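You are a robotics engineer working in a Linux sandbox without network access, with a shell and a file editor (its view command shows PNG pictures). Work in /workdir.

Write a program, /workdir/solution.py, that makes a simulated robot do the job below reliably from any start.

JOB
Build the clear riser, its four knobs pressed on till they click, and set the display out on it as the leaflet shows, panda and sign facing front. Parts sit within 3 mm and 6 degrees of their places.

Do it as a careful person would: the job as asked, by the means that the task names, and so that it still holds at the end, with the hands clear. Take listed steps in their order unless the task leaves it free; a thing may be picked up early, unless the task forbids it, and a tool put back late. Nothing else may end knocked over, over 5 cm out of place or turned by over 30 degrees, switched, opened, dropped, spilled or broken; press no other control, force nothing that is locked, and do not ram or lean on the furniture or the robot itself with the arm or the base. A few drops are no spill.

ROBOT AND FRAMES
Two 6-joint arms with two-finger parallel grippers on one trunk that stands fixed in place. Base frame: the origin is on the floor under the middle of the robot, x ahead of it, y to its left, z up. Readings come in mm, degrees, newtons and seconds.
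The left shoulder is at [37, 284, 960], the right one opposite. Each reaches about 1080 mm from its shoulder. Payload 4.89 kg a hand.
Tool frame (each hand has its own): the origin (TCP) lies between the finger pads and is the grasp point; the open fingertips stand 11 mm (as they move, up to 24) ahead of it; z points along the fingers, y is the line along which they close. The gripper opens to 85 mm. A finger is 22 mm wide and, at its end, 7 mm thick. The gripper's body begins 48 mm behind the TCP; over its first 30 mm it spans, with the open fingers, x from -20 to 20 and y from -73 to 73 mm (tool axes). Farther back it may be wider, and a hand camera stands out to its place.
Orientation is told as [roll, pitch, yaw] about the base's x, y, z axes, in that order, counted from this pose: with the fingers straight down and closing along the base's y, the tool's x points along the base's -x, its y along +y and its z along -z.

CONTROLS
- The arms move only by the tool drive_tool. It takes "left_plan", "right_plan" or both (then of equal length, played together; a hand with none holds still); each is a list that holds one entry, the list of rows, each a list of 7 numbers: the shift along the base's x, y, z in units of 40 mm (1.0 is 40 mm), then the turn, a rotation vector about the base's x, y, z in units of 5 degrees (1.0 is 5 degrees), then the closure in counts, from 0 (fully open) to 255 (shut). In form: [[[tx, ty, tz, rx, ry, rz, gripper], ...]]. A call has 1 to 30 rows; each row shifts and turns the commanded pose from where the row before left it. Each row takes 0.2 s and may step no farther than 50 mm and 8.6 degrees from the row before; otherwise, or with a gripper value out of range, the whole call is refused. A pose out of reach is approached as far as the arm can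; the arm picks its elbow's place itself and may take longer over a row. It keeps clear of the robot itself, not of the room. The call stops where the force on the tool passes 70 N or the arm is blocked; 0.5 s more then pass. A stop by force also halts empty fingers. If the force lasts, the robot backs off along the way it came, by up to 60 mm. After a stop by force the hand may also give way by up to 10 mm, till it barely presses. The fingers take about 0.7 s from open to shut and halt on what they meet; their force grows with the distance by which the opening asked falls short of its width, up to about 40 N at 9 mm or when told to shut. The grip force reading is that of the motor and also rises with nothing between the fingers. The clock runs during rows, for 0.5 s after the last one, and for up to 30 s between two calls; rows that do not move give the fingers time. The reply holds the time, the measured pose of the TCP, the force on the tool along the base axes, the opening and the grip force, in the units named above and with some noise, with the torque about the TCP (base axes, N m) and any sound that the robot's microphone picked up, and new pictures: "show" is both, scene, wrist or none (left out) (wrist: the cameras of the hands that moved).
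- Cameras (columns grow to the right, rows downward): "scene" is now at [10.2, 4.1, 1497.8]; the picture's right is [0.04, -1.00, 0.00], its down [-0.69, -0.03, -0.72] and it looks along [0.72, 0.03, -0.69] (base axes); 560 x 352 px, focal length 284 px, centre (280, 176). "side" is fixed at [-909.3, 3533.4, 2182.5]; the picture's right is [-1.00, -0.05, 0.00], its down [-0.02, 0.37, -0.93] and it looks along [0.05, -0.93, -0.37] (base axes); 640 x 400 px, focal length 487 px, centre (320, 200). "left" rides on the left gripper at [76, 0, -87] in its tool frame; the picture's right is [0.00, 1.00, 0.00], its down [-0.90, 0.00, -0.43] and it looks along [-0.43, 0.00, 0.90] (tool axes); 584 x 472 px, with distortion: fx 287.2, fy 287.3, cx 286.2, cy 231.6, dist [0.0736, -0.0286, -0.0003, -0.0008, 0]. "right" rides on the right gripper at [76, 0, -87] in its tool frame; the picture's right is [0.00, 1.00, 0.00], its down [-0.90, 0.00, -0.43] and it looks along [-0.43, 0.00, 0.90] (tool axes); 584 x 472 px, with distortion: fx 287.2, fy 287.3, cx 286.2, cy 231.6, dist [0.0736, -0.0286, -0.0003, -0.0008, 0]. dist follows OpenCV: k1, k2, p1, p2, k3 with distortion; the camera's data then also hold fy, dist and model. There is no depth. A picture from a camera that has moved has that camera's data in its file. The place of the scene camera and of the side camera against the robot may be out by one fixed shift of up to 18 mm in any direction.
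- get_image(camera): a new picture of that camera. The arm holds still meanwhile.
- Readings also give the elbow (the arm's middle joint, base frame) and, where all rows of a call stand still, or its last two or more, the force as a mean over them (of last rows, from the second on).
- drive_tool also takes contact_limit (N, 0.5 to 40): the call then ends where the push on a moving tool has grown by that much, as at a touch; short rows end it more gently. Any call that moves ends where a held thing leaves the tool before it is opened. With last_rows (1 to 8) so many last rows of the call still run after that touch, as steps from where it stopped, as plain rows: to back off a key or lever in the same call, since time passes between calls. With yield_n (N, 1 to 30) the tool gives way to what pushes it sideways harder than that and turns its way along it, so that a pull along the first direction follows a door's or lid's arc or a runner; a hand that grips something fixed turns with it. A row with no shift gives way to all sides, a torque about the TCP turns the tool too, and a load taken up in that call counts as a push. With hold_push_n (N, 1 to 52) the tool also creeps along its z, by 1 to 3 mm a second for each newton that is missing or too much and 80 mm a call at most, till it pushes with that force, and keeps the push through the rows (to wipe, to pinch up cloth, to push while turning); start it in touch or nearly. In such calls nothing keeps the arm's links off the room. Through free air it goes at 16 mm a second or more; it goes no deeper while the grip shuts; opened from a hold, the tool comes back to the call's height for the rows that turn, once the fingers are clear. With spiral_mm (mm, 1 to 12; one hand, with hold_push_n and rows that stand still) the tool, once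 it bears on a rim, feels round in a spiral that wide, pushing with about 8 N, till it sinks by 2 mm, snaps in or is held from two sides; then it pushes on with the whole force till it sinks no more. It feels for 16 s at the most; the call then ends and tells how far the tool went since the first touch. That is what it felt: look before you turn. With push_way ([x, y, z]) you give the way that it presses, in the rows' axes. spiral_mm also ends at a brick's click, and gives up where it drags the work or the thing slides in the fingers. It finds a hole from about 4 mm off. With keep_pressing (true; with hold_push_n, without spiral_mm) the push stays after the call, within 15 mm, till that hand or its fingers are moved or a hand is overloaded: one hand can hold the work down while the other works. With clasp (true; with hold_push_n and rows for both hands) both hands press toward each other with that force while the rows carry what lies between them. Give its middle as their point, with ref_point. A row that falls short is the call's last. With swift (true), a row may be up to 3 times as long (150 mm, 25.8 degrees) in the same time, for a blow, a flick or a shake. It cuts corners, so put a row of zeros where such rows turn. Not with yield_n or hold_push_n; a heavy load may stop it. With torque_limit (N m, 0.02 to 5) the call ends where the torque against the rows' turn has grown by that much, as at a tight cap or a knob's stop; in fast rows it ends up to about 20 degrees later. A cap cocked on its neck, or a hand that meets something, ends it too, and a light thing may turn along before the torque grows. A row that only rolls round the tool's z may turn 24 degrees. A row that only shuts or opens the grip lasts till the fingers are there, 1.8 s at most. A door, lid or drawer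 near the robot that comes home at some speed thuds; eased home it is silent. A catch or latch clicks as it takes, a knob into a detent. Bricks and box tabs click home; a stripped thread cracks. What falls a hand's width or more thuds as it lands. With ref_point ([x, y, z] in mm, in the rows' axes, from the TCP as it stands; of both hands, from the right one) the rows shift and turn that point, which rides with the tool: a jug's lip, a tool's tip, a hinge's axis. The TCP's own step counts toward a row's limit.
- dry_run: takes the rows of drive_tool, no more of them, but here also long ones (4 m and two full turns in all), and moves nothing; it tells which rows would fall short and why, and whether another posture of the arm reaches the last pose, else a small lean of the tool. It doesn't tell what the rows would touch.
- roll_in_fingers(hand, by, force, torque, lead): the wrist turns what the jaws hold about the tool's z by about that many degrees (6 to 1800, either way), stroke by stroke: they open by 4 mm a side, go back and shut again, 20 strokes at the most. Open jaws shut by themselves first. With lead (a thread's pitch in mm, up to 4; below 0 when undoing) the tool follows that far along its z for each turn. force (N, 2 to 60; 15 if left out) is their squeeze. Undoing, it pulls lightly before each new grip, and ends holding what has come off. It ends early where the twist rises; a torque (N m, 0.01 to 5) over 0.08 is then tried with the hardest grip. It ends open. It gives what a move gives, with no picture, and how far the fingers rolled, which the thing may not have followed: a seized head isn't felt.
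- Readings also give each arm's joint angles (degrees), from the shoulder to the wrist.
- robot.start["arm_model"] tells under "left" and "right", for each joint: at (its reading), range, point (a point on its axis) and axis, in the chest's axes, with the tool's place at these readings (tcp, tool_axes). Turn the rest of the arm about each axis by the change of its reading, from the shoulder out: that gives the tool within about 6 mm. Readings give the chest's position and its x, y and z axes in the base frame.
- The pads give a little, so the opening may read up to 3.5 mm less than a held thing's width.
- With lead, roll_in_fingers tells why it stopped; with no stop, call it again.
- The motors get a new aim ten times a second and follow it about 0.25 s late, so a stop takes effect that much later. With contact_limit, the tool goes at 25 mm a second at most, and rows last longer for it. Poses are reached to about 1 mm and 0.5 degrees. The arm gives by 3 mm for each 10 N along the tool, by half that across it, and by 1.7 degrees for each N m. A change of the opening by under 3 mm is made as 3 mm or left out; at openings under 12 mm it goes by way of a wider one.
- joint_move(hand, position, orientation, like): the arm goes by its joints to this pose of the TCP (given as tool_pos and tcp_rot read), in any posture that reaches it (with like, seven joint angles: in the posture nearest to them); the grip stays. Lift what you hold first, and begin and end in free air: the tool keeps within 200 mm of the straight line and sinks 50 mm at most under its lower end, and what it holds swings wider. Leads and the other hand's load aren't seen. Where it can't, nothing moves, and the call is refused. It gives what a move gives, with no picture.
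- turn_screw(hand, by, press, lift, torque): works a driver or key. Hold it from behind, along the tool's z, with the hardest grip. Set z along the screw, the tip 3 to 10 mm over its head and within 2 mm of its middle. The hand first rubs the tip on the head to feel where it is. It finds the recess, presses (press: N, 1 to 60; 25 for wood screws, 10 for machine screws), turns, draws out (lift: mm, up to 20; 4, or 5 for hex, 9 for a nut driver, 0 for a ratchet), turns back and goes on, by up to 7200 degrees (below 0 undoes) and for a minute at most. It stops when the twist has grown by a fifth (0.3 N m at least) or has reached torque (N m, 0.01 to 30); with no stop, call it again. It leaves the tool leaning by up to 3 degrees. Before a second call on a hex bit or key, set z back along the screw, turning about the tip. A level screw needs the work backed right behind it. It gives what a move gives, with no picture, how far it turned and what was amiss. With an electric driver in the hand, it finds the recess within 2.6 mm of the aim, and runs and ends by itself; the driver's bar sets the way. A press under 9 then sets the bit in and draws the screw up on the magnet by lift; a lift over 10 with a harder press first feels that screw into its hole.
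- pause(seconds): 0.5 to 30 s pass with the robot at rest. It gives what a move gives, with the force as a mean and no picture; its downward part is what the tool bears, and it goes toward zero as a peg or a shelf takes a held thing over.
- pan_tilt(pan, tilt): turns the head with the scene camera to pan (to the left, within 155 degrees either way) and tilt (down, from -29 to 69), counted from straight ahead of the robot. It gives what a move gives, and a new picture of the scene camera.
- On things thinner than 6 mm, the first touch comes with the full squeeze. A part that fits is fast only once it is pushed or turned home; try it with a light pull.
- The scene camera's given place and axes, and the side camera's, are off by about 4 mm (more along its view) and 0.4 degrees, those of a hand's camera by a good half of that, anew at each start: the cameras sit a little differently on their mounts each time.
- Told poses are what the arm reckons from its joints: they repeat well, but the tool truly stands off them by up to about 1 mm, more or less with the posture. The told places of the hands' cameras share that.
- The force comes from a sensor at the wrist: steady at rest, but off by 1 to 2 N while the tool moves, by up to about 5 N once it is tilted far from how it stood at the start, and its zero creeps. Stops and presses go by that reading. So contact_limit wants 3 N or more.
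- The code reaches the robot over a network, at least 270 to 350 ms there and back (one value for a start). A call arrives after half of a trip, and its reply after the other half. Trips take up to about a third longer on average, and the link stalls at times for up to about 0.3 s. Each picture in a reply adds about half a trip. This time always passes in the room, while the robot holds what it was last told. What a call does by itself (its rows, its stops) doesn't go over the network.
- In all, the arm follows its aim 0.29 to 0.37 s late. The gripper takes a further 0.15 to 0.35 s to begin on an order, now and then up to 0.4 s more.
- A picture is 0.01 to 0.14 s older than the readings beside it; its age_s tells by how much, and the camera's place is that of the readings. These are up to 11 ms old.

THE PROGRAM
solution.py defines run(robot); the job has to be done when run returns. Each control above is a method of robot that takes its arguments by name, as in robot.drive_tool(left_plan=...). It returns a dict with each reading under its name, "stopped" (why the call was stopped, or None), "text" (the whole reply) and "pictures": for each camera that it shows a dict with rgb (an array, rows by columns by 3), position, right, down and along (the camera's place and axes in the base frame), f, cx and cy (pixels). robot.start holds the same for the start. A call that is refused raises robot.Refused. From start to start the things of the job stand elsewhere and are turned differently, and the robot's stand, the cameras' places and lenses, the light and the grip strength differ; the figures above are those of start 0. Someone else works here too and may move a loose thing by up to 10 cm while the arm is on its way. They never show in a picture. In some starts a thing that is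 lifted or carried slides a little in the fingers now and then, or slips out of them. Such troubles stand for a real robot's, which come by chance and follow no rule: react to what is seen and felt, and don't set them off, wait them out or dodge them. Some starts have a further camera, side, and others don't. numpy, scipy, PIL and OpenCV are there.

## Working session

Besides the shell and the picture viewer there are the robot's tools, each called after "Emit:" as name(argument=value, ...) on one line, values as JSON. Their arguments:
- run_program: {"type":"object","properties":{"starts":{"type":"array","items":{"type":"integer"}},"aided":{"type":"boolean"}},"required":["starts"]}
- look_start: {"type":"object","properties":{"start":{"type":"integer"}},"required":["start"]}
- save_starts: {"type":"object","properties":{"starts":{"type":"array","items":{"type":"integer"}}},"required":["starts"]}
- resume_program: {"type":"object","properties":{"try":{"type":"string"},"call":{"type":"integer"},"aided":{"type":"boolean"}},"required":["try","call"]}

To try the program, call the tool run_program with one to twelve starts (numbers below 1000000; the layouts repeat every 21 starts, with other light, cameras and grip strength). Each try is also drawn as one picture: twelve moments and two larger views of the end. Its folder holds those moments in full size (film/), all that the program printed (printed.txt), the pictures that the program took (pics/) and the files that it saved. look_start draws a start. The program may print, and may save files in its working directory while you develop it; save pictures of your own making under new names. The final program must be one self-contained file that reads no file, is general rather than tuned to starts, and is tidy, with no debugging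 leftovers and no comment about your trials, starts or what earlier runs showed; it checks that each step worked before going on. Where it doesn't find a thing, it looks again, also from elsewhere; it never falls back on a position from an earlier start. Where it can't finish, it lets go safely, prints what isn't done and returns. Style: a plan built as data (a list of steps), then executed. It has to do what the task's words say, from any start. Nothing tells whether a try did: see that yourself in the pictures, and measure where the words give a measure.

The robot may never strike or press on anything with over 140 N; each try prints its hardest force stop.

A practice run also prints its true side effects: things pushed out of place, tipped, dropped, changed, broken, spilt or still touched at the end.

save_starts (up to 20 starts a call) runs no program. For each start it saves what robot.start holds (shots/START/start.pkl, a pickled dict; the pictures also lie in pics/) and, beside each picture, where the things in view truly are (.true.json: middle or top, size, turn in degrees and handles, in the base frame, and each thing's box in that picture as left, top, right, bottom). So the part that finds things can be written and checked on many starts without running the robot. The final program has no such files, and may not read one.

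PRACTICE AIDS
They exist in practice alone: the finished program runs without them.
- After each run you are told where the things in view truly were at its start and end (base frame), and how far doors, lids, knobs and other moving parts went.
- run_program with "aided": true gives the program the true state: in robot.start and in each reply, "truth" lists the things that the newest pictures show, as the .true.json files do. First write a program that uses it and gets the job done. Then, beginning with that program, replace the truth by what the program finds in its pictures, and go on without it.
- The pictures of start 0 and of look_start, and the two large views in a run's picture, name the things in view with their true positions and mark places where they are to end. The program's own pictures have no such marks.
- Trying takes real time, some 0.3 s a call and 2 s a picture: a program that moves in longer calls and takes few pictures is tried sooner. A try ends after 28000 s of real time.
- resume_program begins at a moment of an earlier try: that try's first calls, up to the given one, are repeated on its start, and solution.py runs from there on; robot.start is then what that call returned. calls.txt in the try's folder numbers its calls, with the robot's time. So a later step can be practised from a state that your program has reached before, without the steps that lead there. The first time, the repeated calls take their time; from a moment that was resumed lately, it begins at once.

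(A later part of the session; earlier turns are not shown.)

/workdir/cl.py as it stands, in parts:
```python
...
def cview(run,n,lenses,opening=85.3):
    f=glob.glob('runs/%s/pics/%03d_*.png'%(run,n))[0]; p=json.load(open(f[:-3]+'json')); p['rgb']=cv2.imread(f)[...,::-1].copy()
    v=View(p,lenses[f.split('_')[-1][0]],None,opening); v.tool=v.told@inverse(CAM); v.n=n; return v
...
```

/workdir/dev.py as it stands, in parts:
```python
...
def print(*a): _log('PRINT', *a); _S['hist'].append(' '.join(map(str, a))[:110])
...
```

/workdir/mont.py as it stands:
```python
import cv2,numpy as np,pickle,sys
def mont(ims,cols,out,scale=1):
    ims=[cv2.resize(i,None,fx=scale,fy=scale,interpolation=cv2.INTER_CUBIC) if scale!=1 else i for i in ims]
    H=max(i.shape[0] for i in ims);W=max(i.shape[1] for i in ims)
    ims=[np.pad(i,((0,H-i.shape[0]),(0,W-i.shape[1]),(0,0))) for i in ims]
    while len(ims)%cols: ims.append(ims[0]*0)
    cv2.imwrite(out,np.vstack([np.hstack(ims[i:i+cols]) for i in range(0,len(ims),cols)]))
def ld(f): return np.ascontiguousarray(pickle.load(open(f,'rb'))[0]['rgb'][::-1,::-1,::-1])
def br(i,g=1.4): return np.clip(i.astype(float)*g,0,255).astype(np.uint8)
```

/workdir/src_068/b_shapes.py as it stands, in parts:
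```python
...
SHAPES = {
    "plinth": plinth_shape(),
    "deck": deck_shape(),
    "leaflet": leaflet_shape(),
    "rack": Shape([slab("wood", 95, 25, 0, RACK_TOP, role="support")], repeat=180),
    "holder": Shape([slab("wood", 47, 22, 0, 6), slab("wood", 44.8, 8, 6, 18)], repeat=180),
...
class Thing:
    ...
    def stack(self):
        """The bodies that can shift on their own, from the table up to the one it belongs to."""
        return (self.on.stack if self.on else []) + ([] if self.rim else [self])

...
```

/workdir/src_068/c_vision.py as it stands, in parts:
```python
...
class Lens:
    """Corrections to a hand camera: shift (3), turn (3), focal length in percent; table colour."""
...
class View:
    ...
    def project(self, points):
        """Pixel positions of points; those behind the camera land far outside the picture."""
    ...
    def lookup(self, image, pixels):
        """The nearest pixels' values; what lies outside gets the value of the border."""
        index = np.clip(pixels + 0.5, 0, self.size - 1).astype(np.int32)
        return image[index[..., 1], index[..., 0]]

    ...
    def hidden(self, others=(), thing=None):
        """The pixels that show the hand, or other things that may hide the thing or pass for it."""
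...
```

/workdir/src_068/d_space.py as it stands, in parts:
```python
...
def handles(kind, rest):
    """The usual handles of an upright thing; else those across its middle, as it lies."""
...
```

View /workdir/v/c.png

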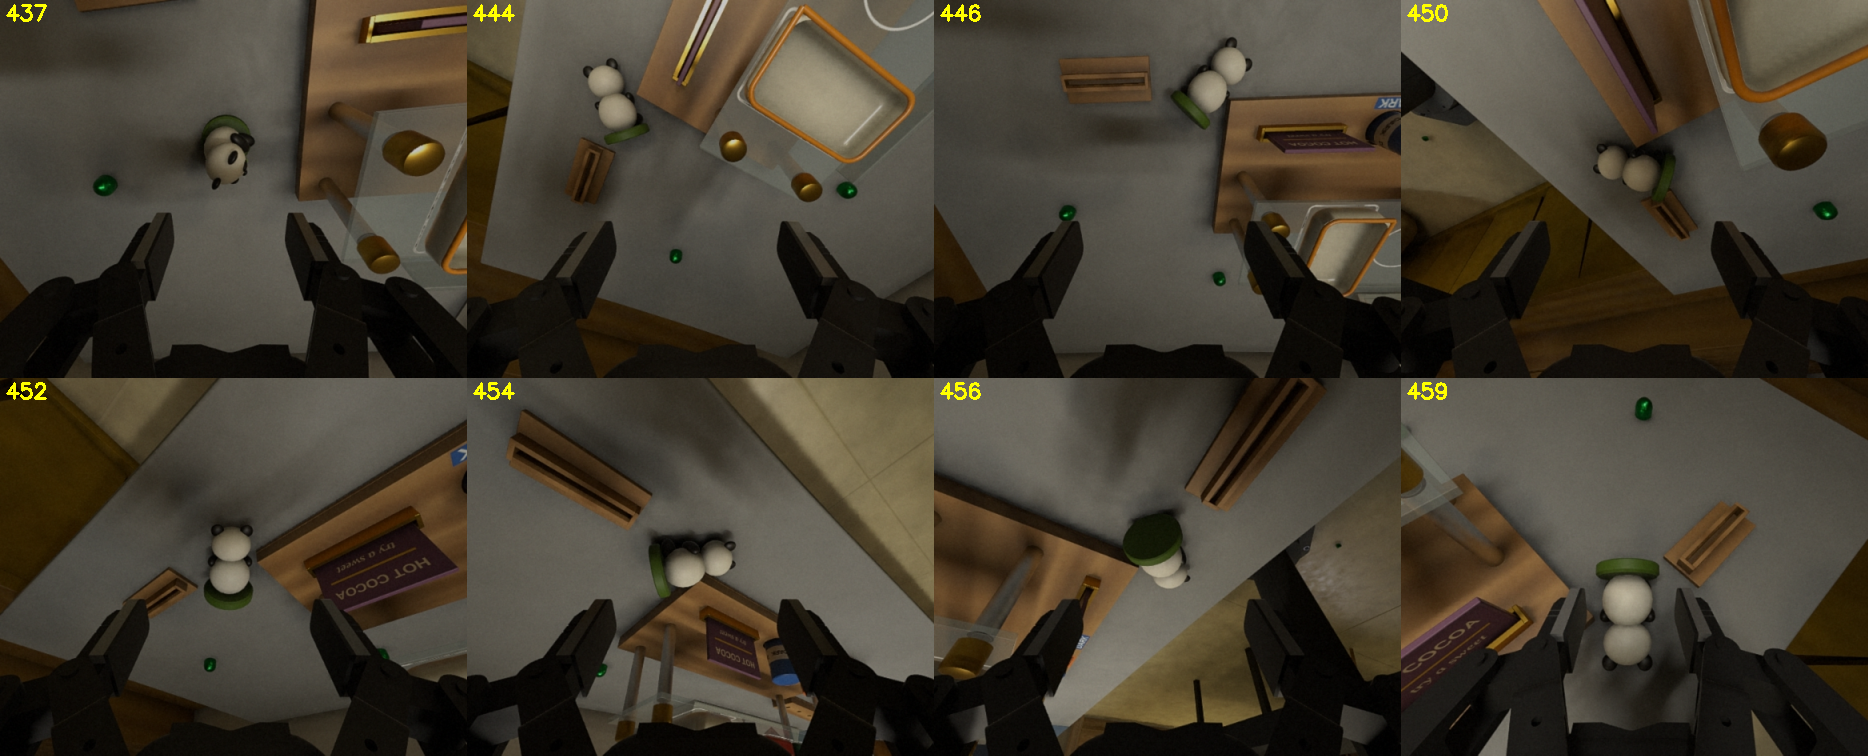

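View /workdir/v/b.png

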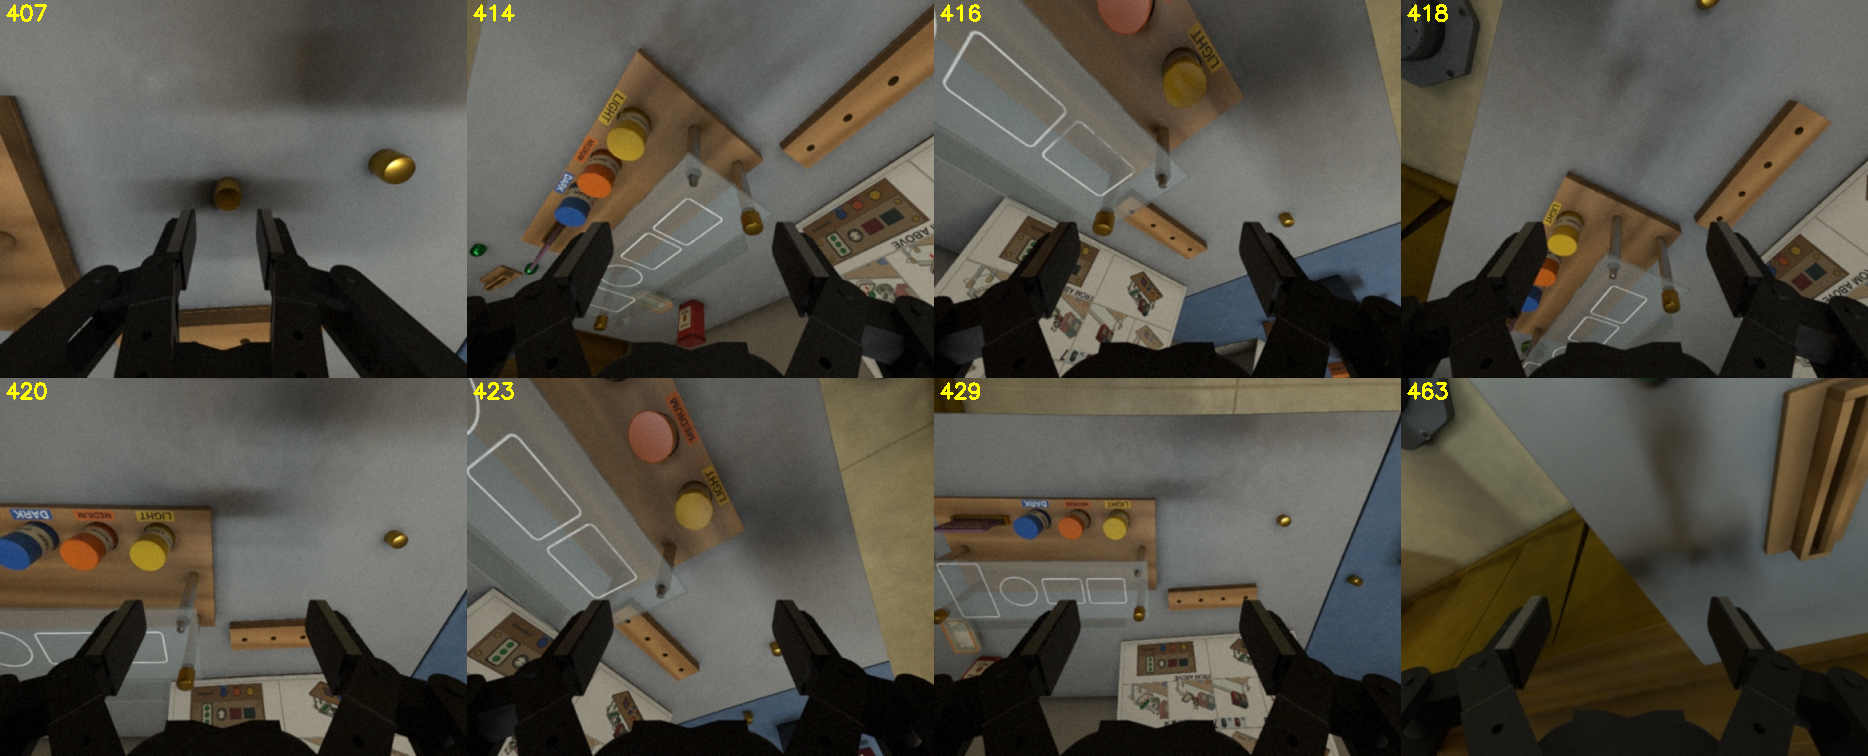

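```bash
cd /workdir && sed -n 60,214p src/f_scene.py; sed -n 1,41p src/c_vision.py; sed -n 120,285p src/c_vision.py
```

```text
    def grounds(self, thing, step):
        """Grids of the spots on which the thing could lie, each with what is under its spots."""
        spots = table_grid(step)
        under = np.full(spots.shape[:2], None)
        for base in sorted(self.without(*self.riders(thing)), key=lambda base: base.pose[2, 3]):
            if base.kind in FLOORS and base.shape.radius > thing.shape.radius:
                top = base.pose[2, 3] + FLOORS[base.kind]
                local = apply(inverse(base.pose), spots)
                over = (abs(local[..., :2]) < base.shape.points.max(0)[:2]).all(-1)
                over &= spots[..., 2] < top
                if base.kind == "deck" and base.on:
                    beneath = np.ix_(over.any(1), over.any(0))
                    yield spots[beneath], under[beneath]
                spots[over, 2], under[over] = top, base
        yield spots, under

    def matches(self, thing, views, rests, near, within, skip=()):
        """For each way of resting, the seats that suit the thing's colours best: within a
        distance of a point, but not around the points to skip. The likeliest comes first."""
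        step = 5 if thing.kind in ("deck", "post") else min(max(thing.shape.radius / 5, 4), 16)
        matchers = [Matcher(thing, views, self.without(*self.riders(thing)), rest)
                    for rest in rests]
        found = []
        for (spots, under), matcher in product(self.grounds(thing, step), matchers):
            allowed = (self.inland(spots) > 8) & (length(spots[..., :2] - near[:2]) < within)
            for point in skip:
                allowed &= length(spots[..., :2] - point[:2]) > (45 if thing.kind == "post" else 15)
            spot = matcher.search(spots, allowed, step)
            if spot is None or self.inland(place_of(spot)) < 0:
                continue
            base, pose = under.flat[length(spots - place_of(spot)).argmin()], spot @ matcher.rest
            seat = Seat(base, inverse(base.pose) @ pose if base else pose)
            if matcher.likeness(spot, 0.1) >= 0.42:
                found.append((matcher.score(spot), seat))
        return [seat for _, seat in sorted(found, key=lambda entry: -entry[0])]

    def discover(self, thing, views, rests=("upright",), near=Z, within=np.inf, skip=()):
        """Search the views for the thing; tells whether it was found."""
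        seats = self.matches(thing, views, rests, near, within, skip)
        if seats:
            seats[0].receive(thing)
            self.sharpen(thing, views)
        if seats and thing.kind == "leaflet":       # its drawings make the colours a rough guide
            starts = thing.pose @ level(*grid(0, (-15, 0, 15), 0, range(-12, 13, 6)))
            best_fit(thing, starts, views, self.without(thing), 0.3, (15, 15, 0, 0, 0, 10))
        return bool(seats)

    def identify(self, thing, views):
        """Settle how a thing rests: of all the ways that its colours allow, it is the one whose
        outlines meet the most edges in close views. Tells whether they meet enough."""
        def turns(vectors):
            return frame(thing.centre) @ turned(vectors) @ frame(-thing.centre) @ thing.pose

        def rate(weight):
            counts, shares = np.transpose([self.recount(thing, view) for view in views])
            merit = counts @ shares
            fits.append((weight * merit, merit / max(counts.sum(), 1), thing.seat))

        if thing.kind == "post":
            return read_post(thing, views, [other for other in self.without(thing)
                                            if other.kind != "leaflet"])
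        fits, radius = [], thing.shape.radius
        for seat in self.matches(thing, views, thing.shape.rests, thing.centre, radius + 10):
            seat.receive(thing)
            matcher = Matcher(thing, views, self.without(thing), thing.rest)
            yaws = np.arange(0, 360, (30 if radius < 20 else 180) if thing.lies else 360)
            for thing.pose in turns(np.outer(yaws, Z)):
                if radius < 20:     # its outline is much the same any way up, so its colour counts
                    spot = matcher.climb(thing.pose @ inverse(matcher.rest), 3, 0)
                    thing.pose = spot @ matcher.rest
                    self.sharpen(thing, views, (5, 3, 2))
                    rate(matcher.coverage(thing.pose @ inverse(matcher.rest)) ** 6)
                else:
                    self.sharpen(thing, views, (8, 5, 3))
                    rate(1)
        if not fits:
            return False
        _, share, seat = max(fits, key=lambda fit: fit[0])
        seat.receive(thing)
        if thing.kind in PORTABLE and radius > 30 and (thing.lies or share < 0.5):
            # One side of it may be propped up on something.
            tilted = turns(12 * about(Z, np.arange(0, 360, 45))[:, :3, 0])
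            best_fit(thing, raised(tilted, radius / 6), views, self.without(thing))
            rate(0.85)
        _, share, seat = max(fits, key=lambda fit: fit[0])
        seat.receive(thing)
        if thing.kind == "sign":
            read_sign(thing, views[0])
        return share > (0.4 if thing.lies else 0.45)

    def stuck(self, thing, views):
        """Whether the views show the thing aslant in the mouth of its hole; updates its pose."""
        seat = thing.pose
        tilt, azimuth = grid(range(8, 25, 4), range(0, 360, 15))
        starts = raised(seat, thing.rim - 4) @ turned(tilt[:, None] * about(Z, azimuth)[:, :3, 0])
        fitted = best_fit(thing, starts, views, self.without(thing), 0.6)
        return fitted and length(place_of(thing.pose) - place_of(seat)) < thing.rim + 5

    def recount(self, thing, view):
        """How many outline points of the thing meet edges, and what share, after a small shift."""
        pose, group = thing.pose, self.riders(thing)
        result = refine(group, [view], self.without(*group), [1.5, 1.5, 0, 0, 0, 0], (4, 2))
        thing.pose = pose
        return result

    def free_spots(self, thing, near, reserved=()):
        """Well spread spots on the table with room for the thing, the nearest first."""
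        spots = table_grid(10).reshape(-1, 3)
        room = Relief(self.without(thing) + list(reserved)).room(spots) - thing.shape.radius
        tools = frame(spots + 70 * Z) @ DOWN
        reached = np.maximum(posture(1, tools)[0], posture(-1, tools)[0]) > 15
        cost = length(spots[:, :2] - near[:2]) - 4 * room.clip(max=60)
        cost[(room < 16) | (self.inland(spots) < 55) | ~reached] = np.inf
        while np.isfinite(cost).any():
            spot = spots[cost.argmin()]
            yield spot
            cost[length(spots - spot) < 70] = np.inf

    def way_out(self, thing):
        """The direction in which the easiest way starts along which the thing can be dragged to
        where it can be taken; or None."""
        relief, axis = Relief(self.without(thing)), thing.pose[:3, 2]
        cells = np.transpose(grid(range(-16, 17), range(-16, 17), 0))
        shifts = apply(about(Z, np.degrees(np.arctan2(axis[1], axis[0]))), 12 * cells)
        body, start = apply(thing.pose, thing_skin(thing.shape)[:, :3]), length(cells).argmin()
        blocked = np.mean(relief.room(body + shifts[:, None], body[:, 2].min() + 3) == 0, axis=1)
        inland = self.inland(thing.centre + shifts)
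        free = (blocked <= max(blocked[start], 0.04)) & (inland >= min(inland[start], 30))
        steps, rolls = cells - cells[:, None], thing.lies and thing.shape.repeat != 180
        toil = length(steps) * (2.4 + 100 * blocked) + 6 * rolls * abs(steps[..., 1])
        toils, before = dijkstra(toil * free * (length(steps) < 2.5), True, start, True)
        ends = np.flatnonzero((cells % 2 == 0).all(1) & (toils > 0) & (inland > 30))
        least, cell = np.inf, None
        for end in ends[np.argsort(toils[ends])]:
            if toils[end] < least:
                cost = grasp_cost(Thing(thing.kind, frame(shifts[end]) @ thing.pose), relief)
                if toils[end] + cost < least:
                    least, cell = toils[end] + cost, end
        if cell is None:
            return None
        while before[cell] != start:
            cell = before[cell]
        return shifts[cell] / length(shifts[cell])

    def in_the_way(self, thing, paths, margin):
        """For each path of a sliding thing, which of the other things it comes too near."""
        others = self.without(*self.riders(thing))
        limit = thing.shape.points.max(0)[:2] + margin
        hits = []
        for other in others:
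            points = apply(other.pose, thing_skin(other.shape)[:, :3])
            points = points[points[:, 2] < TABLE + 70] * (1, 1, 0)
            edge = trace(points[ConvexHull(points[:, :2]).vertices], 12)
            hits.append((abs(apply(inverse(paths), edge)[..., :2]) < limit).all(-1).any((-1, -2)))
        return others, np.transpose(hits)

# -------------------------------------------------------------------------------------- vision

# Ranges of hue, saturation and value, in a picture balanced so that the table is (1, 1, 1).
COLOURS = {
    "table": ((-60, 300), (0, 0.14), (0.4, 1.7)),
    "wood": ((22, 37), (0.33, 0.8), (0.25, 1.9)),
    "yellow": ((38, 58), (0.4, 1), (0.5, 9)),
    "orange": ((9, 27), (0.55, 1), (0.5, 9)),
    "blue": ((205, 238), (0.28, 1), (0.25, 9)),
    "green": ((140, 200), (0.14, 1), (0.08, 0.9)),
    "red": ((-14, 12), (0.4, 1), (0.15, 1.4)),
    "foil": ((105, 153), (0.55, 1), (0.1, 9)),
    "lawn": ((58, 110), (0.3, 1), (0.12, 1.3)),
    "purple": ((-75, 20), (0.13, 0.6), (0.15, 1.1)),
    "brass": ((34, 60), (0.45, 1), (0.15, 9)),
    "rim": ((18, 42), (0.25, 1), (0.5, 9)),
    "paper": ((25, 70), (0.055, 0.32), (0.5, 9)),
    "label": ((25, 60), (0.15, 0.62), (0.4, 9)),
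    "glare": ((-60, 300), (0, 0.2), (1.5, 9)),
    "black": ((-60, 300), (0, 1), (0, 0.4)),
    "gleam": ((-60, 300), (0, 0.4), (0.8, 9)),
    "line": ((-60, 300), (0, 0.5), (0.5, 9)),
}
BITS = {name: 1 << i for i, name in enumerate(COLOURS)}
HIDDEN, VEILED = 1 << len(COLOURS), 2 << len(COLOURS)


def bits_of(part):
    return sum(BITS[name] for name in part.colour.split())


def square(size):
    return np.ones((size, size), np.uint8)


def backdrop(image, size):
    """The image without its bright streaks and specks that are narrower than so many pixels."""
    return cv2.morphologyEx(image, cv2.MORPH_OPEN, square(size))


    @cached_property
    def colours(self):
        """For each pixel, the bits of all the colours that it might be."""
        balanced = (self.rgb / self.lens.grey).astype(np.float32)
        hue, saturation, value = cv2.split(cv2.cvtColor(balanced, cv2.COLOR_RGB2HSV))
        grey = balanced.mean(-1)
        also = {"line": grey > 1.1 * backdrop(grey, 7) + 0.02,
                "gleam": grey > 1.3 * backdrop(grey, 13),
                "rim": saturation > backdrop(saturation, 13) + 0.17}
        bits = np.zeros(hue.shape, np.int32)
        for name, (hues, saturations, values) in COLOURS.items():
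            match = ((hue - hues[0]) % 360 <= hues[1] - hues[0]) & also.get(name, True)
            match &= (saturation >= saturations[0]) & (saturation <= saturations[1])
            match &= (value >= values[0]) & (value <= values[1])
            if name in also:
                match = cv2.dilate(match.astype(np.uint8), square(9 if name == "gleam" else 3)) > 0
            bits[match] |= BITS[name]
        return bits


def table_grid(spacing):
    """Points on the part of the table plane that the arms reach."""
    x, y = np.meshgrid(np.arange(520, 1160, spacing), np.arange(-700, 780, spacing), indexing="ij")
    return np.stack([x, y, np.full(x.shape, TABLE)], -1)


def balance(views):
    """The colour of the table, which fills most of these views of one camera."""
    points = table_grid(10)[10:-12, 30:-30].reshape(-1, 3)
    seen = np.vstack([view.lookup(view.rgb, pixels)[~view.lookup(view.hidden(), pixels)]
                      for view in views for pixels in [view.project(points)]])
    grey = np.median(seen[seen.min(1) > 0.7 * seen.max(1)], axis=0)
    for _ in range(3):
        grey = np.median(seen[(seen / grey).min(1) > 0.88 * (seen / grey).max(1)], axis=0)
    return grey


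def table_outline(views):
    """The four corners of the stretch of table top that the views show."""
    points = table_grid(3)
    votes = sum(np.where(view.lookup(view.colours, pixels) & BITS["table"], 1, -1)
                * ~view.lookup(view.hidden(), pixels)
                for view in views for pixels in [view.project(points)])
    bare = backdrop((votes > 0).astype(np.uint8), 7)
    _, labels, stats, _ = cv2.connectedComponentsWithStats(bare)
    top = points[labels == 1 + stats[1:, cv2.CC_STAT_AREA].argmax()]
    return cv2.boxPoints(cv2.minAreaRect(top[:, :2].astype(np.float32)))


def sky():
    """Directions spread evenly over the upper half of a sphere."""
    height, angle = (np.arange(130) + 0.5) / 130, np.arange(130) * np.pi * (3 - 5 ** 0.5)
    return np.c_[np.c_[np.cos(angle), np.sin(angle)] * np.sqrt(1 - height ** 2)[:, None], height]


SKY = sky()


@cache
def template(shape, rest):
    """The shape resting on level ground: its pose, sample points on its surface and on rings
    around it, their colours, which are on the surface, and their weights from each direction."""
    pose = shape.resting(rest)
    points, normals, bits = shape.samples
    body = apply(pose, shape.points)
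    corners = body[ConvexHull(body[:, :2]).vertices] * (1, 1, 0)
    ring = trace(corners, length(corners - np.roll(corners, 1, 0)).sum() / 40)
    outward = np.cross(np.roll(ring, -1, 0) - np.roll(ring, 1, 0), Z)
    ring += outward / length(outward)[:, None] * (5 + shape.radius / 25)
    ring = np.vstack([ring, ring + min(body[:, 2].max(), 90) * Z]) if shape.solids else ring[:0]
    ways = SKY @ pose[:3, :3]
    weights, ring_weights = (ways @ normals.T).clip(min=0), np.ones((len(ways), len(ring)))
    for part in shape.solids:
        weights *= ~part.crossed(points, ways[:, None], 0, 1e3)
        ring_weights *= ~part.crossed(apply(inverse(pose), ring), ways[:, None], -1e3, 1e3)
    return (pose, np.vstack([apply(pose, points), ring]),
            np.r_[bits, np.full(len(ring), bits_of(shape.parts[0]))],
            np.arange(len(points) + len(ring)) < len(points), np.c_[weights, ring_weights])


class Matcher:
    """Tells how well the colours in some views agree with a shape at rest on given spots.

    The surface has to show its colours, and the rings around it other ones."""

    def __init__(self, thing, views, others, rest):
        self.shape, self.views = thing.shape, views
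        self.rest, *self.samples, self.weights = template(thing.shape, rest)
        self.images = [np.where(view.hidden(others, thing), HIDDEN,
                                view.colours | VEILED * view.veiled(others)) for view in views]

    @staticmethod
    def blind(spots):
        """The bits of the pixels that tell nothing about a thing on each of these spots."""
        return np.where(spots[..., 2, 3:] < TABLE + SHOULDER, HIDDEN | VEILED, HIDDEN)

    def tally(self, poses, stride=1):
        """Summed over the views: how much is in sight and how much of that disagrees,
        each for the surface and for the rings."""
        points, bits, surface = (column[::stride] for column in self.samples)
        world = apply(poses, points).astype(np.float32)
        middle = apply(poses, [points.mean(0)])[..., 0, :]
        groups = np.c_[surface, ~surface] / len(points)
        sight, wrong = np.zeros((2,) + poses.shape[:-2] + (2,))
        for view, image in zip(self.views, self.images):
            way = np.einsum("...i,...ij->...j", view.eye - middle, poses[..., :3, :3])
            found = view.lookup(image, view.project(world))
            facing = self.weights[:, ::stride][(way @ SKY.T).argmax(-1)]
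            weight = facing * (found & self.blind(poses) == 0)
            sight += weight @ groups
            wrong += (weight * ((found & bits > 0) != surface)) @ groups
        return sight, wrong

    def score(self, poses, stride=1):
        sight, wrong = self.tally(poses, stride)
        return 0.6 * sight[..., 0] - wrong[..., 0] - wrong[..., 1]

    def likeness(self, pose, least=0.01):
        """The share of the surface that agrees, less what the rings speak against it;
        0 if too little is in sight."""
        sight, wrong = self.tally(pose)
        return 1 - (wrong[0] + wrong[1]) / sight[0] if sight[0] > least else 0

    def coverage(self, spot):
        """How well the shape's silhouettes and the patches of its colour coincide, from 0 to 1."""
        main, counts = self.shape.parts[0], np.zeros(3)
        for view, image in zip(self.views, self.images):
            drawn = np.zeros(image.shape, np.uint8)
            view.cover(drawn, spot @ self.rest, main)
            patch = cv2.dilate(np.uint8(image & bits_of(main) > 0), square(3))
            window = (cv2.dilate(drawn, square(15)) > 0) & (image & self.blind(spot) == 0)
            counts += np.bincount((drawn + patch)[window], minlength=3)
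        return counts[2] / max(counts[1:].sum(), 1)

    def climb(self, pose, step, turn):
        """The best pose nearby on the same level."""
        while step > 0.4:
            dx, dy, yaw = grid([0, -step, step], [0, -step, step], np.unique([0, -turn, turn]))
            poses = np.vstack([pose[None], pose @ level(dx, dy, 0, yaw)])
            best = self.score(poses).round(9).argmax()
            pose = poses[best]
            if best == 0:
                step, turn = step / 2, turn / 2
        return pose

    def search(self, spots, allowed, step):
        """The best pose, at any yaw, on a grid of spots; None if the colour is nowhere."""
        main = self.shape.parts[0]
        height = apply(self.rest, main.points)[:, 2].mean()
        hits = sum(view.lookup(image, view.project(spots + height * Z)) & bits_of(main) > 0
                   for view, image in zip(self.views, self.images))
        hits = cv2.GaussianBlur(hits * allowed * 1.0, (0, 0), self.shape.radius / step / 2.5)
        likely = allowed & (hits > 0.15 * hits.max())
        spots = spots[likely][np.argsort(-hits[likely])[:2000]]
        if len(spots) == 0:
            return None
        repeat = self.shape.repeat if abs(self.rest[2, 2]) > 0.99 else 360
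        turn = min(np.degrees(step / self.shape.radius) * 1.5, 20) if repeat > 15 else 0
        poses = frame(spots)[:, None] @ about(Z, np.arange(0, repeat, turn or repeat))
        poses = poses.reshape(-1, 4, 4)
        for stride, keep in ((13, 4000), (3, 300), (1, 4)):
            scores = np.concatenate([self.score(poses[i:i + 5000], stride)
                                     for i in range(0, len(poses), 5000)])
            poses = poses[np.argsort(-scores)[:keep]]
        return max((self.climb(pose, step / 2, turn / 2) for pose in poses), key=self.score)
```

```bash
cd /workdir && sed -n 1,33p src/d_space.py; sed -n 41,138p src/d_space.py; sed -n '/^def panda_shape/,/^SHAPES/p' src/b_shapes.py; cat mk.py; grep -n "inland" src/*.py; python - <<'EOF'
from tv import *
for r in SHAPES['panda'].rests: print(r,[(round(float(h.width),1),h.depths,h.azimuths,np.round(h.shifts,1)) for h in handles('panda',r)])
EOF
```

```text
# ------------------------------------------------------------------------ reach and free space

DOWN = frame(rotation=np.diag([-1.0, 1, -1]))


def tool_pose(position, angles):
    return frame(position, Rotation.from_euler("xyz", angles, degrees=True).as_matrix()) @ DOWN


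def posture(side, tools):
    """For poses of the left (1) or right (-1) tool: the reach that the arm has to spare,
    the roll of its last joint, and the level direction in which it points."""
    mirror = np.array([1, side, 1])
    x, z = tools[..., :3, 0] * mirror, tools[..., :3, 2] * mirror
    wrist = place_of(tools) * mirror - 242 * z - (60, 420, 960)
    pan = np.arctan2(wrist[..., 1], wrist[..., 0]) + np.arcsin(134 / length(wrist[..., :2]))
    ahead = np.stack([np.cos(pan), np.sin(pan), 0 * pan], -1)
    link = np.cross(z, np.cross(Z, ahead))
    link /= length(link)[..., None]
    spare = 817 - np.sqrt(length(wrist - 100 * link) ** 2 - 134 ** 2)
    roll = np.degrees(np.arctan2(-(x * np.cross(link, z)).sum(-1), -(x * link).sum(-1)))
    return spare, roll, ahead * mirror


def within_reach(side, tools):
    """The poses, drawn toward the shoulder where the arm would not get there."""
    for _ in range(2):
        spare, _, ahead = posture(side, tools)
        tools = frame(ahead * np.minimum(spare - 4, 0)[..., None]) @ tools
    return tools


def blend(side, start, goal):
    """Closely spaced tool poses from start to goal that turn the way the wrist can."""
    ends = []
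    for pose in (start, goal):
        angles = Rotation.from_matrix((pose @ DOWN)[:3, :3]).as_euler("xyz", degrees=True)
        ahead = posture(side, pose)[2]
        pan = np.degrees(np.arctan2(ahead[1], ahead[0]))
        ends.append(np.r_[place_of(pose), angles[:2], pan + wrap(angles[2] - pan)])
    change = ends[1] - ends[0]
    rows = int(np.ceil(max(length(change[:3]) / 24, length(change[3:]) / 7, 1)))
    values = np.linspace(*ends, 4 * rows + 1)
    return tool_pose(values[:, :3], values[:, 3:])


def skin(parts, spacing, margin=0):
    """Points all over the parts; a fourth column holds the margin to be kept around each."""
    dense = np.vstack([part.points for part in parts] + [part.surface(3000)[0] for part in parts])
    points = dense[np.unique((dense / spacing).round(), axis=0, return_index=True)[1]]
    return np.c_[points, np.full(len(points), margin)]


@cache
def gripper_skin(opening):
    fingers = finger_parts(opening)
    corners = np.vstack([part.points * (across, 1, 1) for part in fingers[:4] for across in (0, 1)])
    return np.vstack([np.pad(corners, ((0, 0), (0, 1))), skin(fingers[:4], 6),
                      skin(fingers[4:] + [PALM], 13, 2), skin(WRIST, 22, 6),
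                      skin([FOREARM], 45, 12)])


@cache
def thing_skin(shape):
    return skin(shape.parts, np.clip(shape.radius / 5, 6, 16))


class Relief:
    """The height of the things over each millimetre of the table, widened by even margins.
    Seen along an `up` that slants, it leaves room under what overhangs."""
    CORNER, SIZE, UNIT = np.array([450, -800]), np.array([850, 1700]), 0.01

    def __init__(self, things, up=Z):
        self.up, slope = up, Z - up / up[2]
        self.shear = frame(-TABLE * slope, np.eye(3) + np.outer(slope, Z))
        self.heights = np.zeros((15, *self.SIZE), np.uint16)
        for part in [part.moved(self.shear @ thing.pose) for thing in things
                     for part in thing.shape.parts if part.role not in ("print", "line")]:
            corners = self.cells(part.points)
            low, high = corners.min(0), corners.max(0) + 1
            inside = np.zeros(high - low, np.uint8)
            cv2.fillConvexPoly(inside, cv2.convexHull(corners - low)[..., ::-1].copy(), 1)
            cells = np.argwhere(inside) + low
            roofs = part.planes[part.planes[:, 2] > 0.1]
            top = (-((cells + self.CORNER) @ roofs[:, :2].T + roofs[:, 3]) / roofs[:, 2]).min(-1)
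            top = (top.clip(max=part.points[:, 2].max()) - TABLE).clip(0, 600) / self.UNIT
            where = (0, *cells.T)
            self.heights[where] = np.maximum(self.heights[where], top.round())
        cross = cv2.getStructuringElement(cv2.MORPH_CROSS, (3, 3))
        for narrow, wide in zip(self.heights, self.heights[1:]):
            wide[:] = cv2.dilate(cv2.dilate(narrow, cross), square(3))

    def cells(self, points):
        return np.clip(points[..., :2] - self.CORNER + 0.5, 0, self.SIZE - 1).astype(np.int32)

    def room(self, points, floor=TABLE):
        """How far the points are, seen from above, from anything that is higher than the floor."""
        free = np.uint8(TABLE + self.UNIT * self.heights[0] <= floor)
        x, y = np.moveaxis(self.cells(points), -1, 0)
        return cv2.distanceTransform(free, cv2.DIST_L2, 3)[x, y]

    def overlap(self, poses, body, margin):
        """How far a body in each of these poses would have to rise to clear everything."""
        widths, rises = (body[:, 3].astype(int) + margin) // 2, []
        for batch in np.array_split(poses, len(poses) // 100 + 1):
            world = apply(self.shear @ batch, body[:, :3])
            x, y = np.moveaxis(self.cells(world), -1, 0)
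            rises.append((TABLE + self.UNIT * self.heights[widths, x, y] - world[..., 2]).max(-1))
        return np.concatenate(rises)

    def crowding(self, poses, body):
        """A cost for the poses that grows as the room around the body shrinks."""
        cost, free = np.full(len(poses), np.inf), np.arange(len(poses))
        for margin, price in ((0, 9), (2, 2), (4, 0.7), (6, 0.25), (10, 0)):
            free = free[self.overlap(poses[free], body, margin) < -0.4]
            cost[free] = price
        return cost

    def route(self, side, start, goal, body, gap):
        """Poses that lead straight up from start and then, `gap` above all things, over goal."""
        poses = blend(side, start, goal)
        poses[:, 2, 3] = min(start[2, 3], goal[2, 3])
        for _ in range(2):
            rise = self.overlap(poses, body, 14) + gap
            rise[-1] = max(rise[-1], goal[2, 3] - poses[-1, 2, 3])
            rise[0] = max(rise[0], start[2, 3] - poses[0, 2, 3])
            apart = abs(np.subtract.outer(*[np.arange(len(poses))] * 2))
            heights = (poses[:, 2, 3] + rise.clip(min=0) - 8 * (apart - 4).clip(min=0)).max(1)
            poses[:, 2, 3] = heights
            poses = within_reach(side, poses)
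def panda_shape():
    parts = [drum("lawn", 26.3, 0, 5.5), egg("paper glare", (0, 2.9, 26.4), (20.3, 18, 21.7)),
             egg("paper glare", (0, -0.2, 58.9), (18.7, 16.4, 16.4))]
    for side in (-1, 1):
        parts += [egg("black", (side * 13.1, 0.6, 73.2), (5.6, 2.7, 5.8)),
                  egg("black", (side * 6.3, -13, 59.5), (4.5, 3, 5)),
                  egg("black", (side * 15.1, -6.2, 36.8), (5.8, 12.6, 6), (21.5, 0, -19.5 * side)),
                  egg("black", (side * 12.4, -14.7, 15.5), (8.2, 10.6, 6.9))]
    return Shape(parts, rests=("upright", *LYING))


def leaflet_shape():
    parts = [slab("paper label", 211, 1.5, 1, 70, role="print"), slab("", 212, 1, 0, 304)]
    return Shape([part.moved(about(X, -29.5)) for part in parts])


SHAPES = {
"""hand-made states for resuming the clean runs 064_start191 / 186"""
import sys; sys.argv=sys.argv[:1]
from mock import *
import cl
def lenses(run,deckpose,sc):
    L={'l':Lens(),'r':Lens()}
    for h in ('right','left'):
        F=sorted(int(f.split('/')[-1][:3]) for f in glob.glob(f'runs/{run}/pics/*_{h}.png'))
        L[h[0]].grey=balance([cl.cview(run,n,L) for n in F[1:4]])
        deck=Thing('deck',deckpose); s=Scene(); s.sides=sc.sides; s.things=[deck]
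        V=[cl.cview(run,n,L) for n in F[4:12]]; s.sharpen(deck,V,(12,8,5)); print(calibrate(deck,V,[]),L[h[0]].error)
    return {k:(l.error,l.grey) for k,l in L.items()}
def save(j,name,step,L,call):
    T=j.scene.things; ix=lambda t: T.index(t) if t else None
    import os; os.makedirs('runs/'+name,exist_ok=True)
    pickle.dump(dict(things=[(t.kind,t.pose,ix(t.on),t.rest,t.lost,(t.rim,t.measured,[])) for t in T],sides=j.scene.sides,held=None,grasp=None,step=step,
      placed={k:ix(t) for k,t in j.placed.items()},handle=None,asked=85,lenses=L,clicked=[],call=call),open(f'runs/{name}/p001_x_r.pkl','wb'))
titles=[s.title for s in PLAN]
j=Mock(*W[2],np.random.default_rng(0)); L=lenses('064_start191',j.scene.one('deck').pose,j.scene); j.list_parts()
for st in PLAN[5:10]: j.attempt(st)
sc=j.scene; sc.one('plinth').pose=level(806,-53,TABLE,-90); sc.one('deck').pose=level(622,-63,TABLE,-90)
post=min([t for t in sc.all('post') if t.on.kind=='rack'],key=lambda t:t.centre[1]); post.attach(None); post.rim=0; post.pose=level(880,-215,TABLE); post.lost=True
save(j,'fake191',titles[10],L,100); print([(t.kind,t.centre.round()) for t in sc.things])
j=Mock(*W[18],np.random.default_rng(0)); L=lenses('064_start186',j.scene.one('deck').pose,j.scene); j.list_parts()
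for st in PLAN[5:titles.index('lay truffle 2 in the dish')]: j.attempt(st)
sc=j.scene; sc.one('plinth').pose=level(718,77,TABLE,-87.2)
for k,p in (('orange tin',(700,360)),('blue tin',(800,360))): t=sc.one(k); t.attach(None); t.rim=0; t.pose=level(*p,TABLE)
a,b=[t for t in sc.all('truffle') if t.on is None]
a.pose=level(920.8,-159,TABLE,-83)@a.shape.resting('lying 0'); b.pose=level(750,-374,TABLE); print(a.pose[:3,2])
save(j,'fake186','lay truffle 2 in the dish',L,592)
src/f_scene.py:29:    def inland(self, points):
src/f_scene.py:84:            allowed = (self.inland(spots) > 8) & (length(spots[..., :2] - near[:2]) < within)
src/f_scene.py:88:            if spot is None or self.inland(place_of(spot)) < 0:
src/f_scene.py:172:        cost[(room < 16) | (self.inland(spots) < 55) | ~reached] = np.inf
src/f_scene.py:186:        inland = self.inland(thing.centre + shifts)
src/f_scene.py:187:        free = (blocked <= max(blocked[start], 0.04)) & (inland >= min(inland[start], 30))
src/f_scene.py:191:        ends = np.flatnonzero((cells % 2 == 0).all(1) & (toils > 0) & (inland > 30))
src/g_job.py:91:        if self.scene.inland(last) > -50:
src/g_job.py:451:        spare = self.scene.inland(place_of(plinth.pose) * X) - 120
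src/g_job.py:519:        spare = self.scene.inland(place_of(deck.pose) * X) - (30 if yaw < 0 else 42)
upright [(49.0, (10.5,), (30, 210), array([0])), (49.0, (10.5,), (150, 330), array([0])), (43.0, (23, 34), (90, 270), array([0]))]
lying 0 [(40.0, (1.2, 8, 20), (0, 180), array([ 0, -2,  2]))]
lying 45 [(42.9, (1.2, 8, 20), (0, 180), array([ 0. , -2.5,  2.5]))]
lying 90 [(43.6, (1.2, 8, 20), (0, 180), array([ 0, -2,  2]))]
lying 135 [(42.8, (1.2, 8, 20), (0, 180), array([ 0. , -2.5,  2.5]))]
lying 180 [(40.1, (1.2, 8, 20), (0, 180), array([ 0, -2,  2]))]
lying 225 [(42.6, (1.2, 8, 20), (0, 180), array([ 0, -2,  2]))]
lying 270 [(43.6, (1.2, 8, 20), (0, 180), array([ 0, -2,  2]))]
lying 315 [(42.6, (1.2, 8, 20), (0, 180), array([ 0, -2,  2]))]
```

```bash
cd /workdir && cat cl.py; cat > t97.py <<'EOF'
from tv import *
import cl
ims=[]
for s in range(204,216):
    run=f'068_start{s}'; L={'l':Lens(),'r':Lens()}
    F=sorted(int(f.split('/')[-1][:3]) for f in glob.glob(f'runs/{run}/pics/*_left.png'))
    V=[cl.cview(run,n,L) for n in (F[1:4] if s!=212 else (425,427,429,495,498,501,504))]
    x,y=np.meshgrid(np.arange(1250,450,-2.),np.arange(1250,350,-2.),indexing='ij'); P=np.stack([x,y,0*x+740],-1)
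    A=[]
    for v in V:
        px=v.project(P); a=v.lookup(v.rgb,px).copy(); a[v.lookup(v.hidden(),px)]=np.nan; A.append(a)
    im=np.nan_to_num(np.nanmedian(A,0))[...,::-1]; im=np.clip(im*1.3,0,255).astype(np.uint8).copy()
    for yy in (600,800,1000): cv2.line(im,((1250-yy)//2,0),((1250-yy)//2,12),(0,0,255)); cv2.putText(im,str(yy),((1250-yy)//2,24),0,.4,(0,0,255))
    cv2.putText(im,str(s),(4,390),0,.5,(0,255,255)); ims.append(im)
mont(ims,4,'v/a.png')
EOF
python t97.py 2>&1 | tail -3
```

```text
"""views from a clean run's pics, with the state of a logged run of the same start"""
from tv import *
import json
CAM=frame((76,0,-87),np.array([[0,1,0],[-.903,0,-.4295],[-.4295,0,.903]]).T)
def cview(run,n,lenses,opening=85.3):
    f=glob.glob('runs/%s/pics/%03d_*.png'%(run,n))[0]; p=json.load(open(f[:-3]+'json')); p['rgb']=cv2.imread(f)[...,::-1].copy()
    v=View(p,lenses[f.split('_')[-1][0]],None,opening); v.tool=v.told@inverse(CAM); v.n=n; return v
def state(f):
    d=pickle.load(open(glob.glob(f)[0],'rb')); sc=Scene(); sc.sides=d['sides']
    sc.things=[Thing(k,p) for k,p,*_ in d['things']]
    for t,(k,p,on,rest,lost,(rim,meas,seats)) in zip(sc.things,d['things']):
        if on is not None: t.attach(sc.things[on])
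        t.rim,t.measured,t.lost=rim,meas,lost
    return sc,{h:Lens(*v) for h,v in d['lenses'].items()},d
/workdir/t97.py:12: RuntimeWarning: All-NaN slice encountered
  im=np.nan_to_num(np.nanmedian(A,0))[...,::-1]; im=np.clip(im*1.3,0,255).astype(np.uint8).copy()
```

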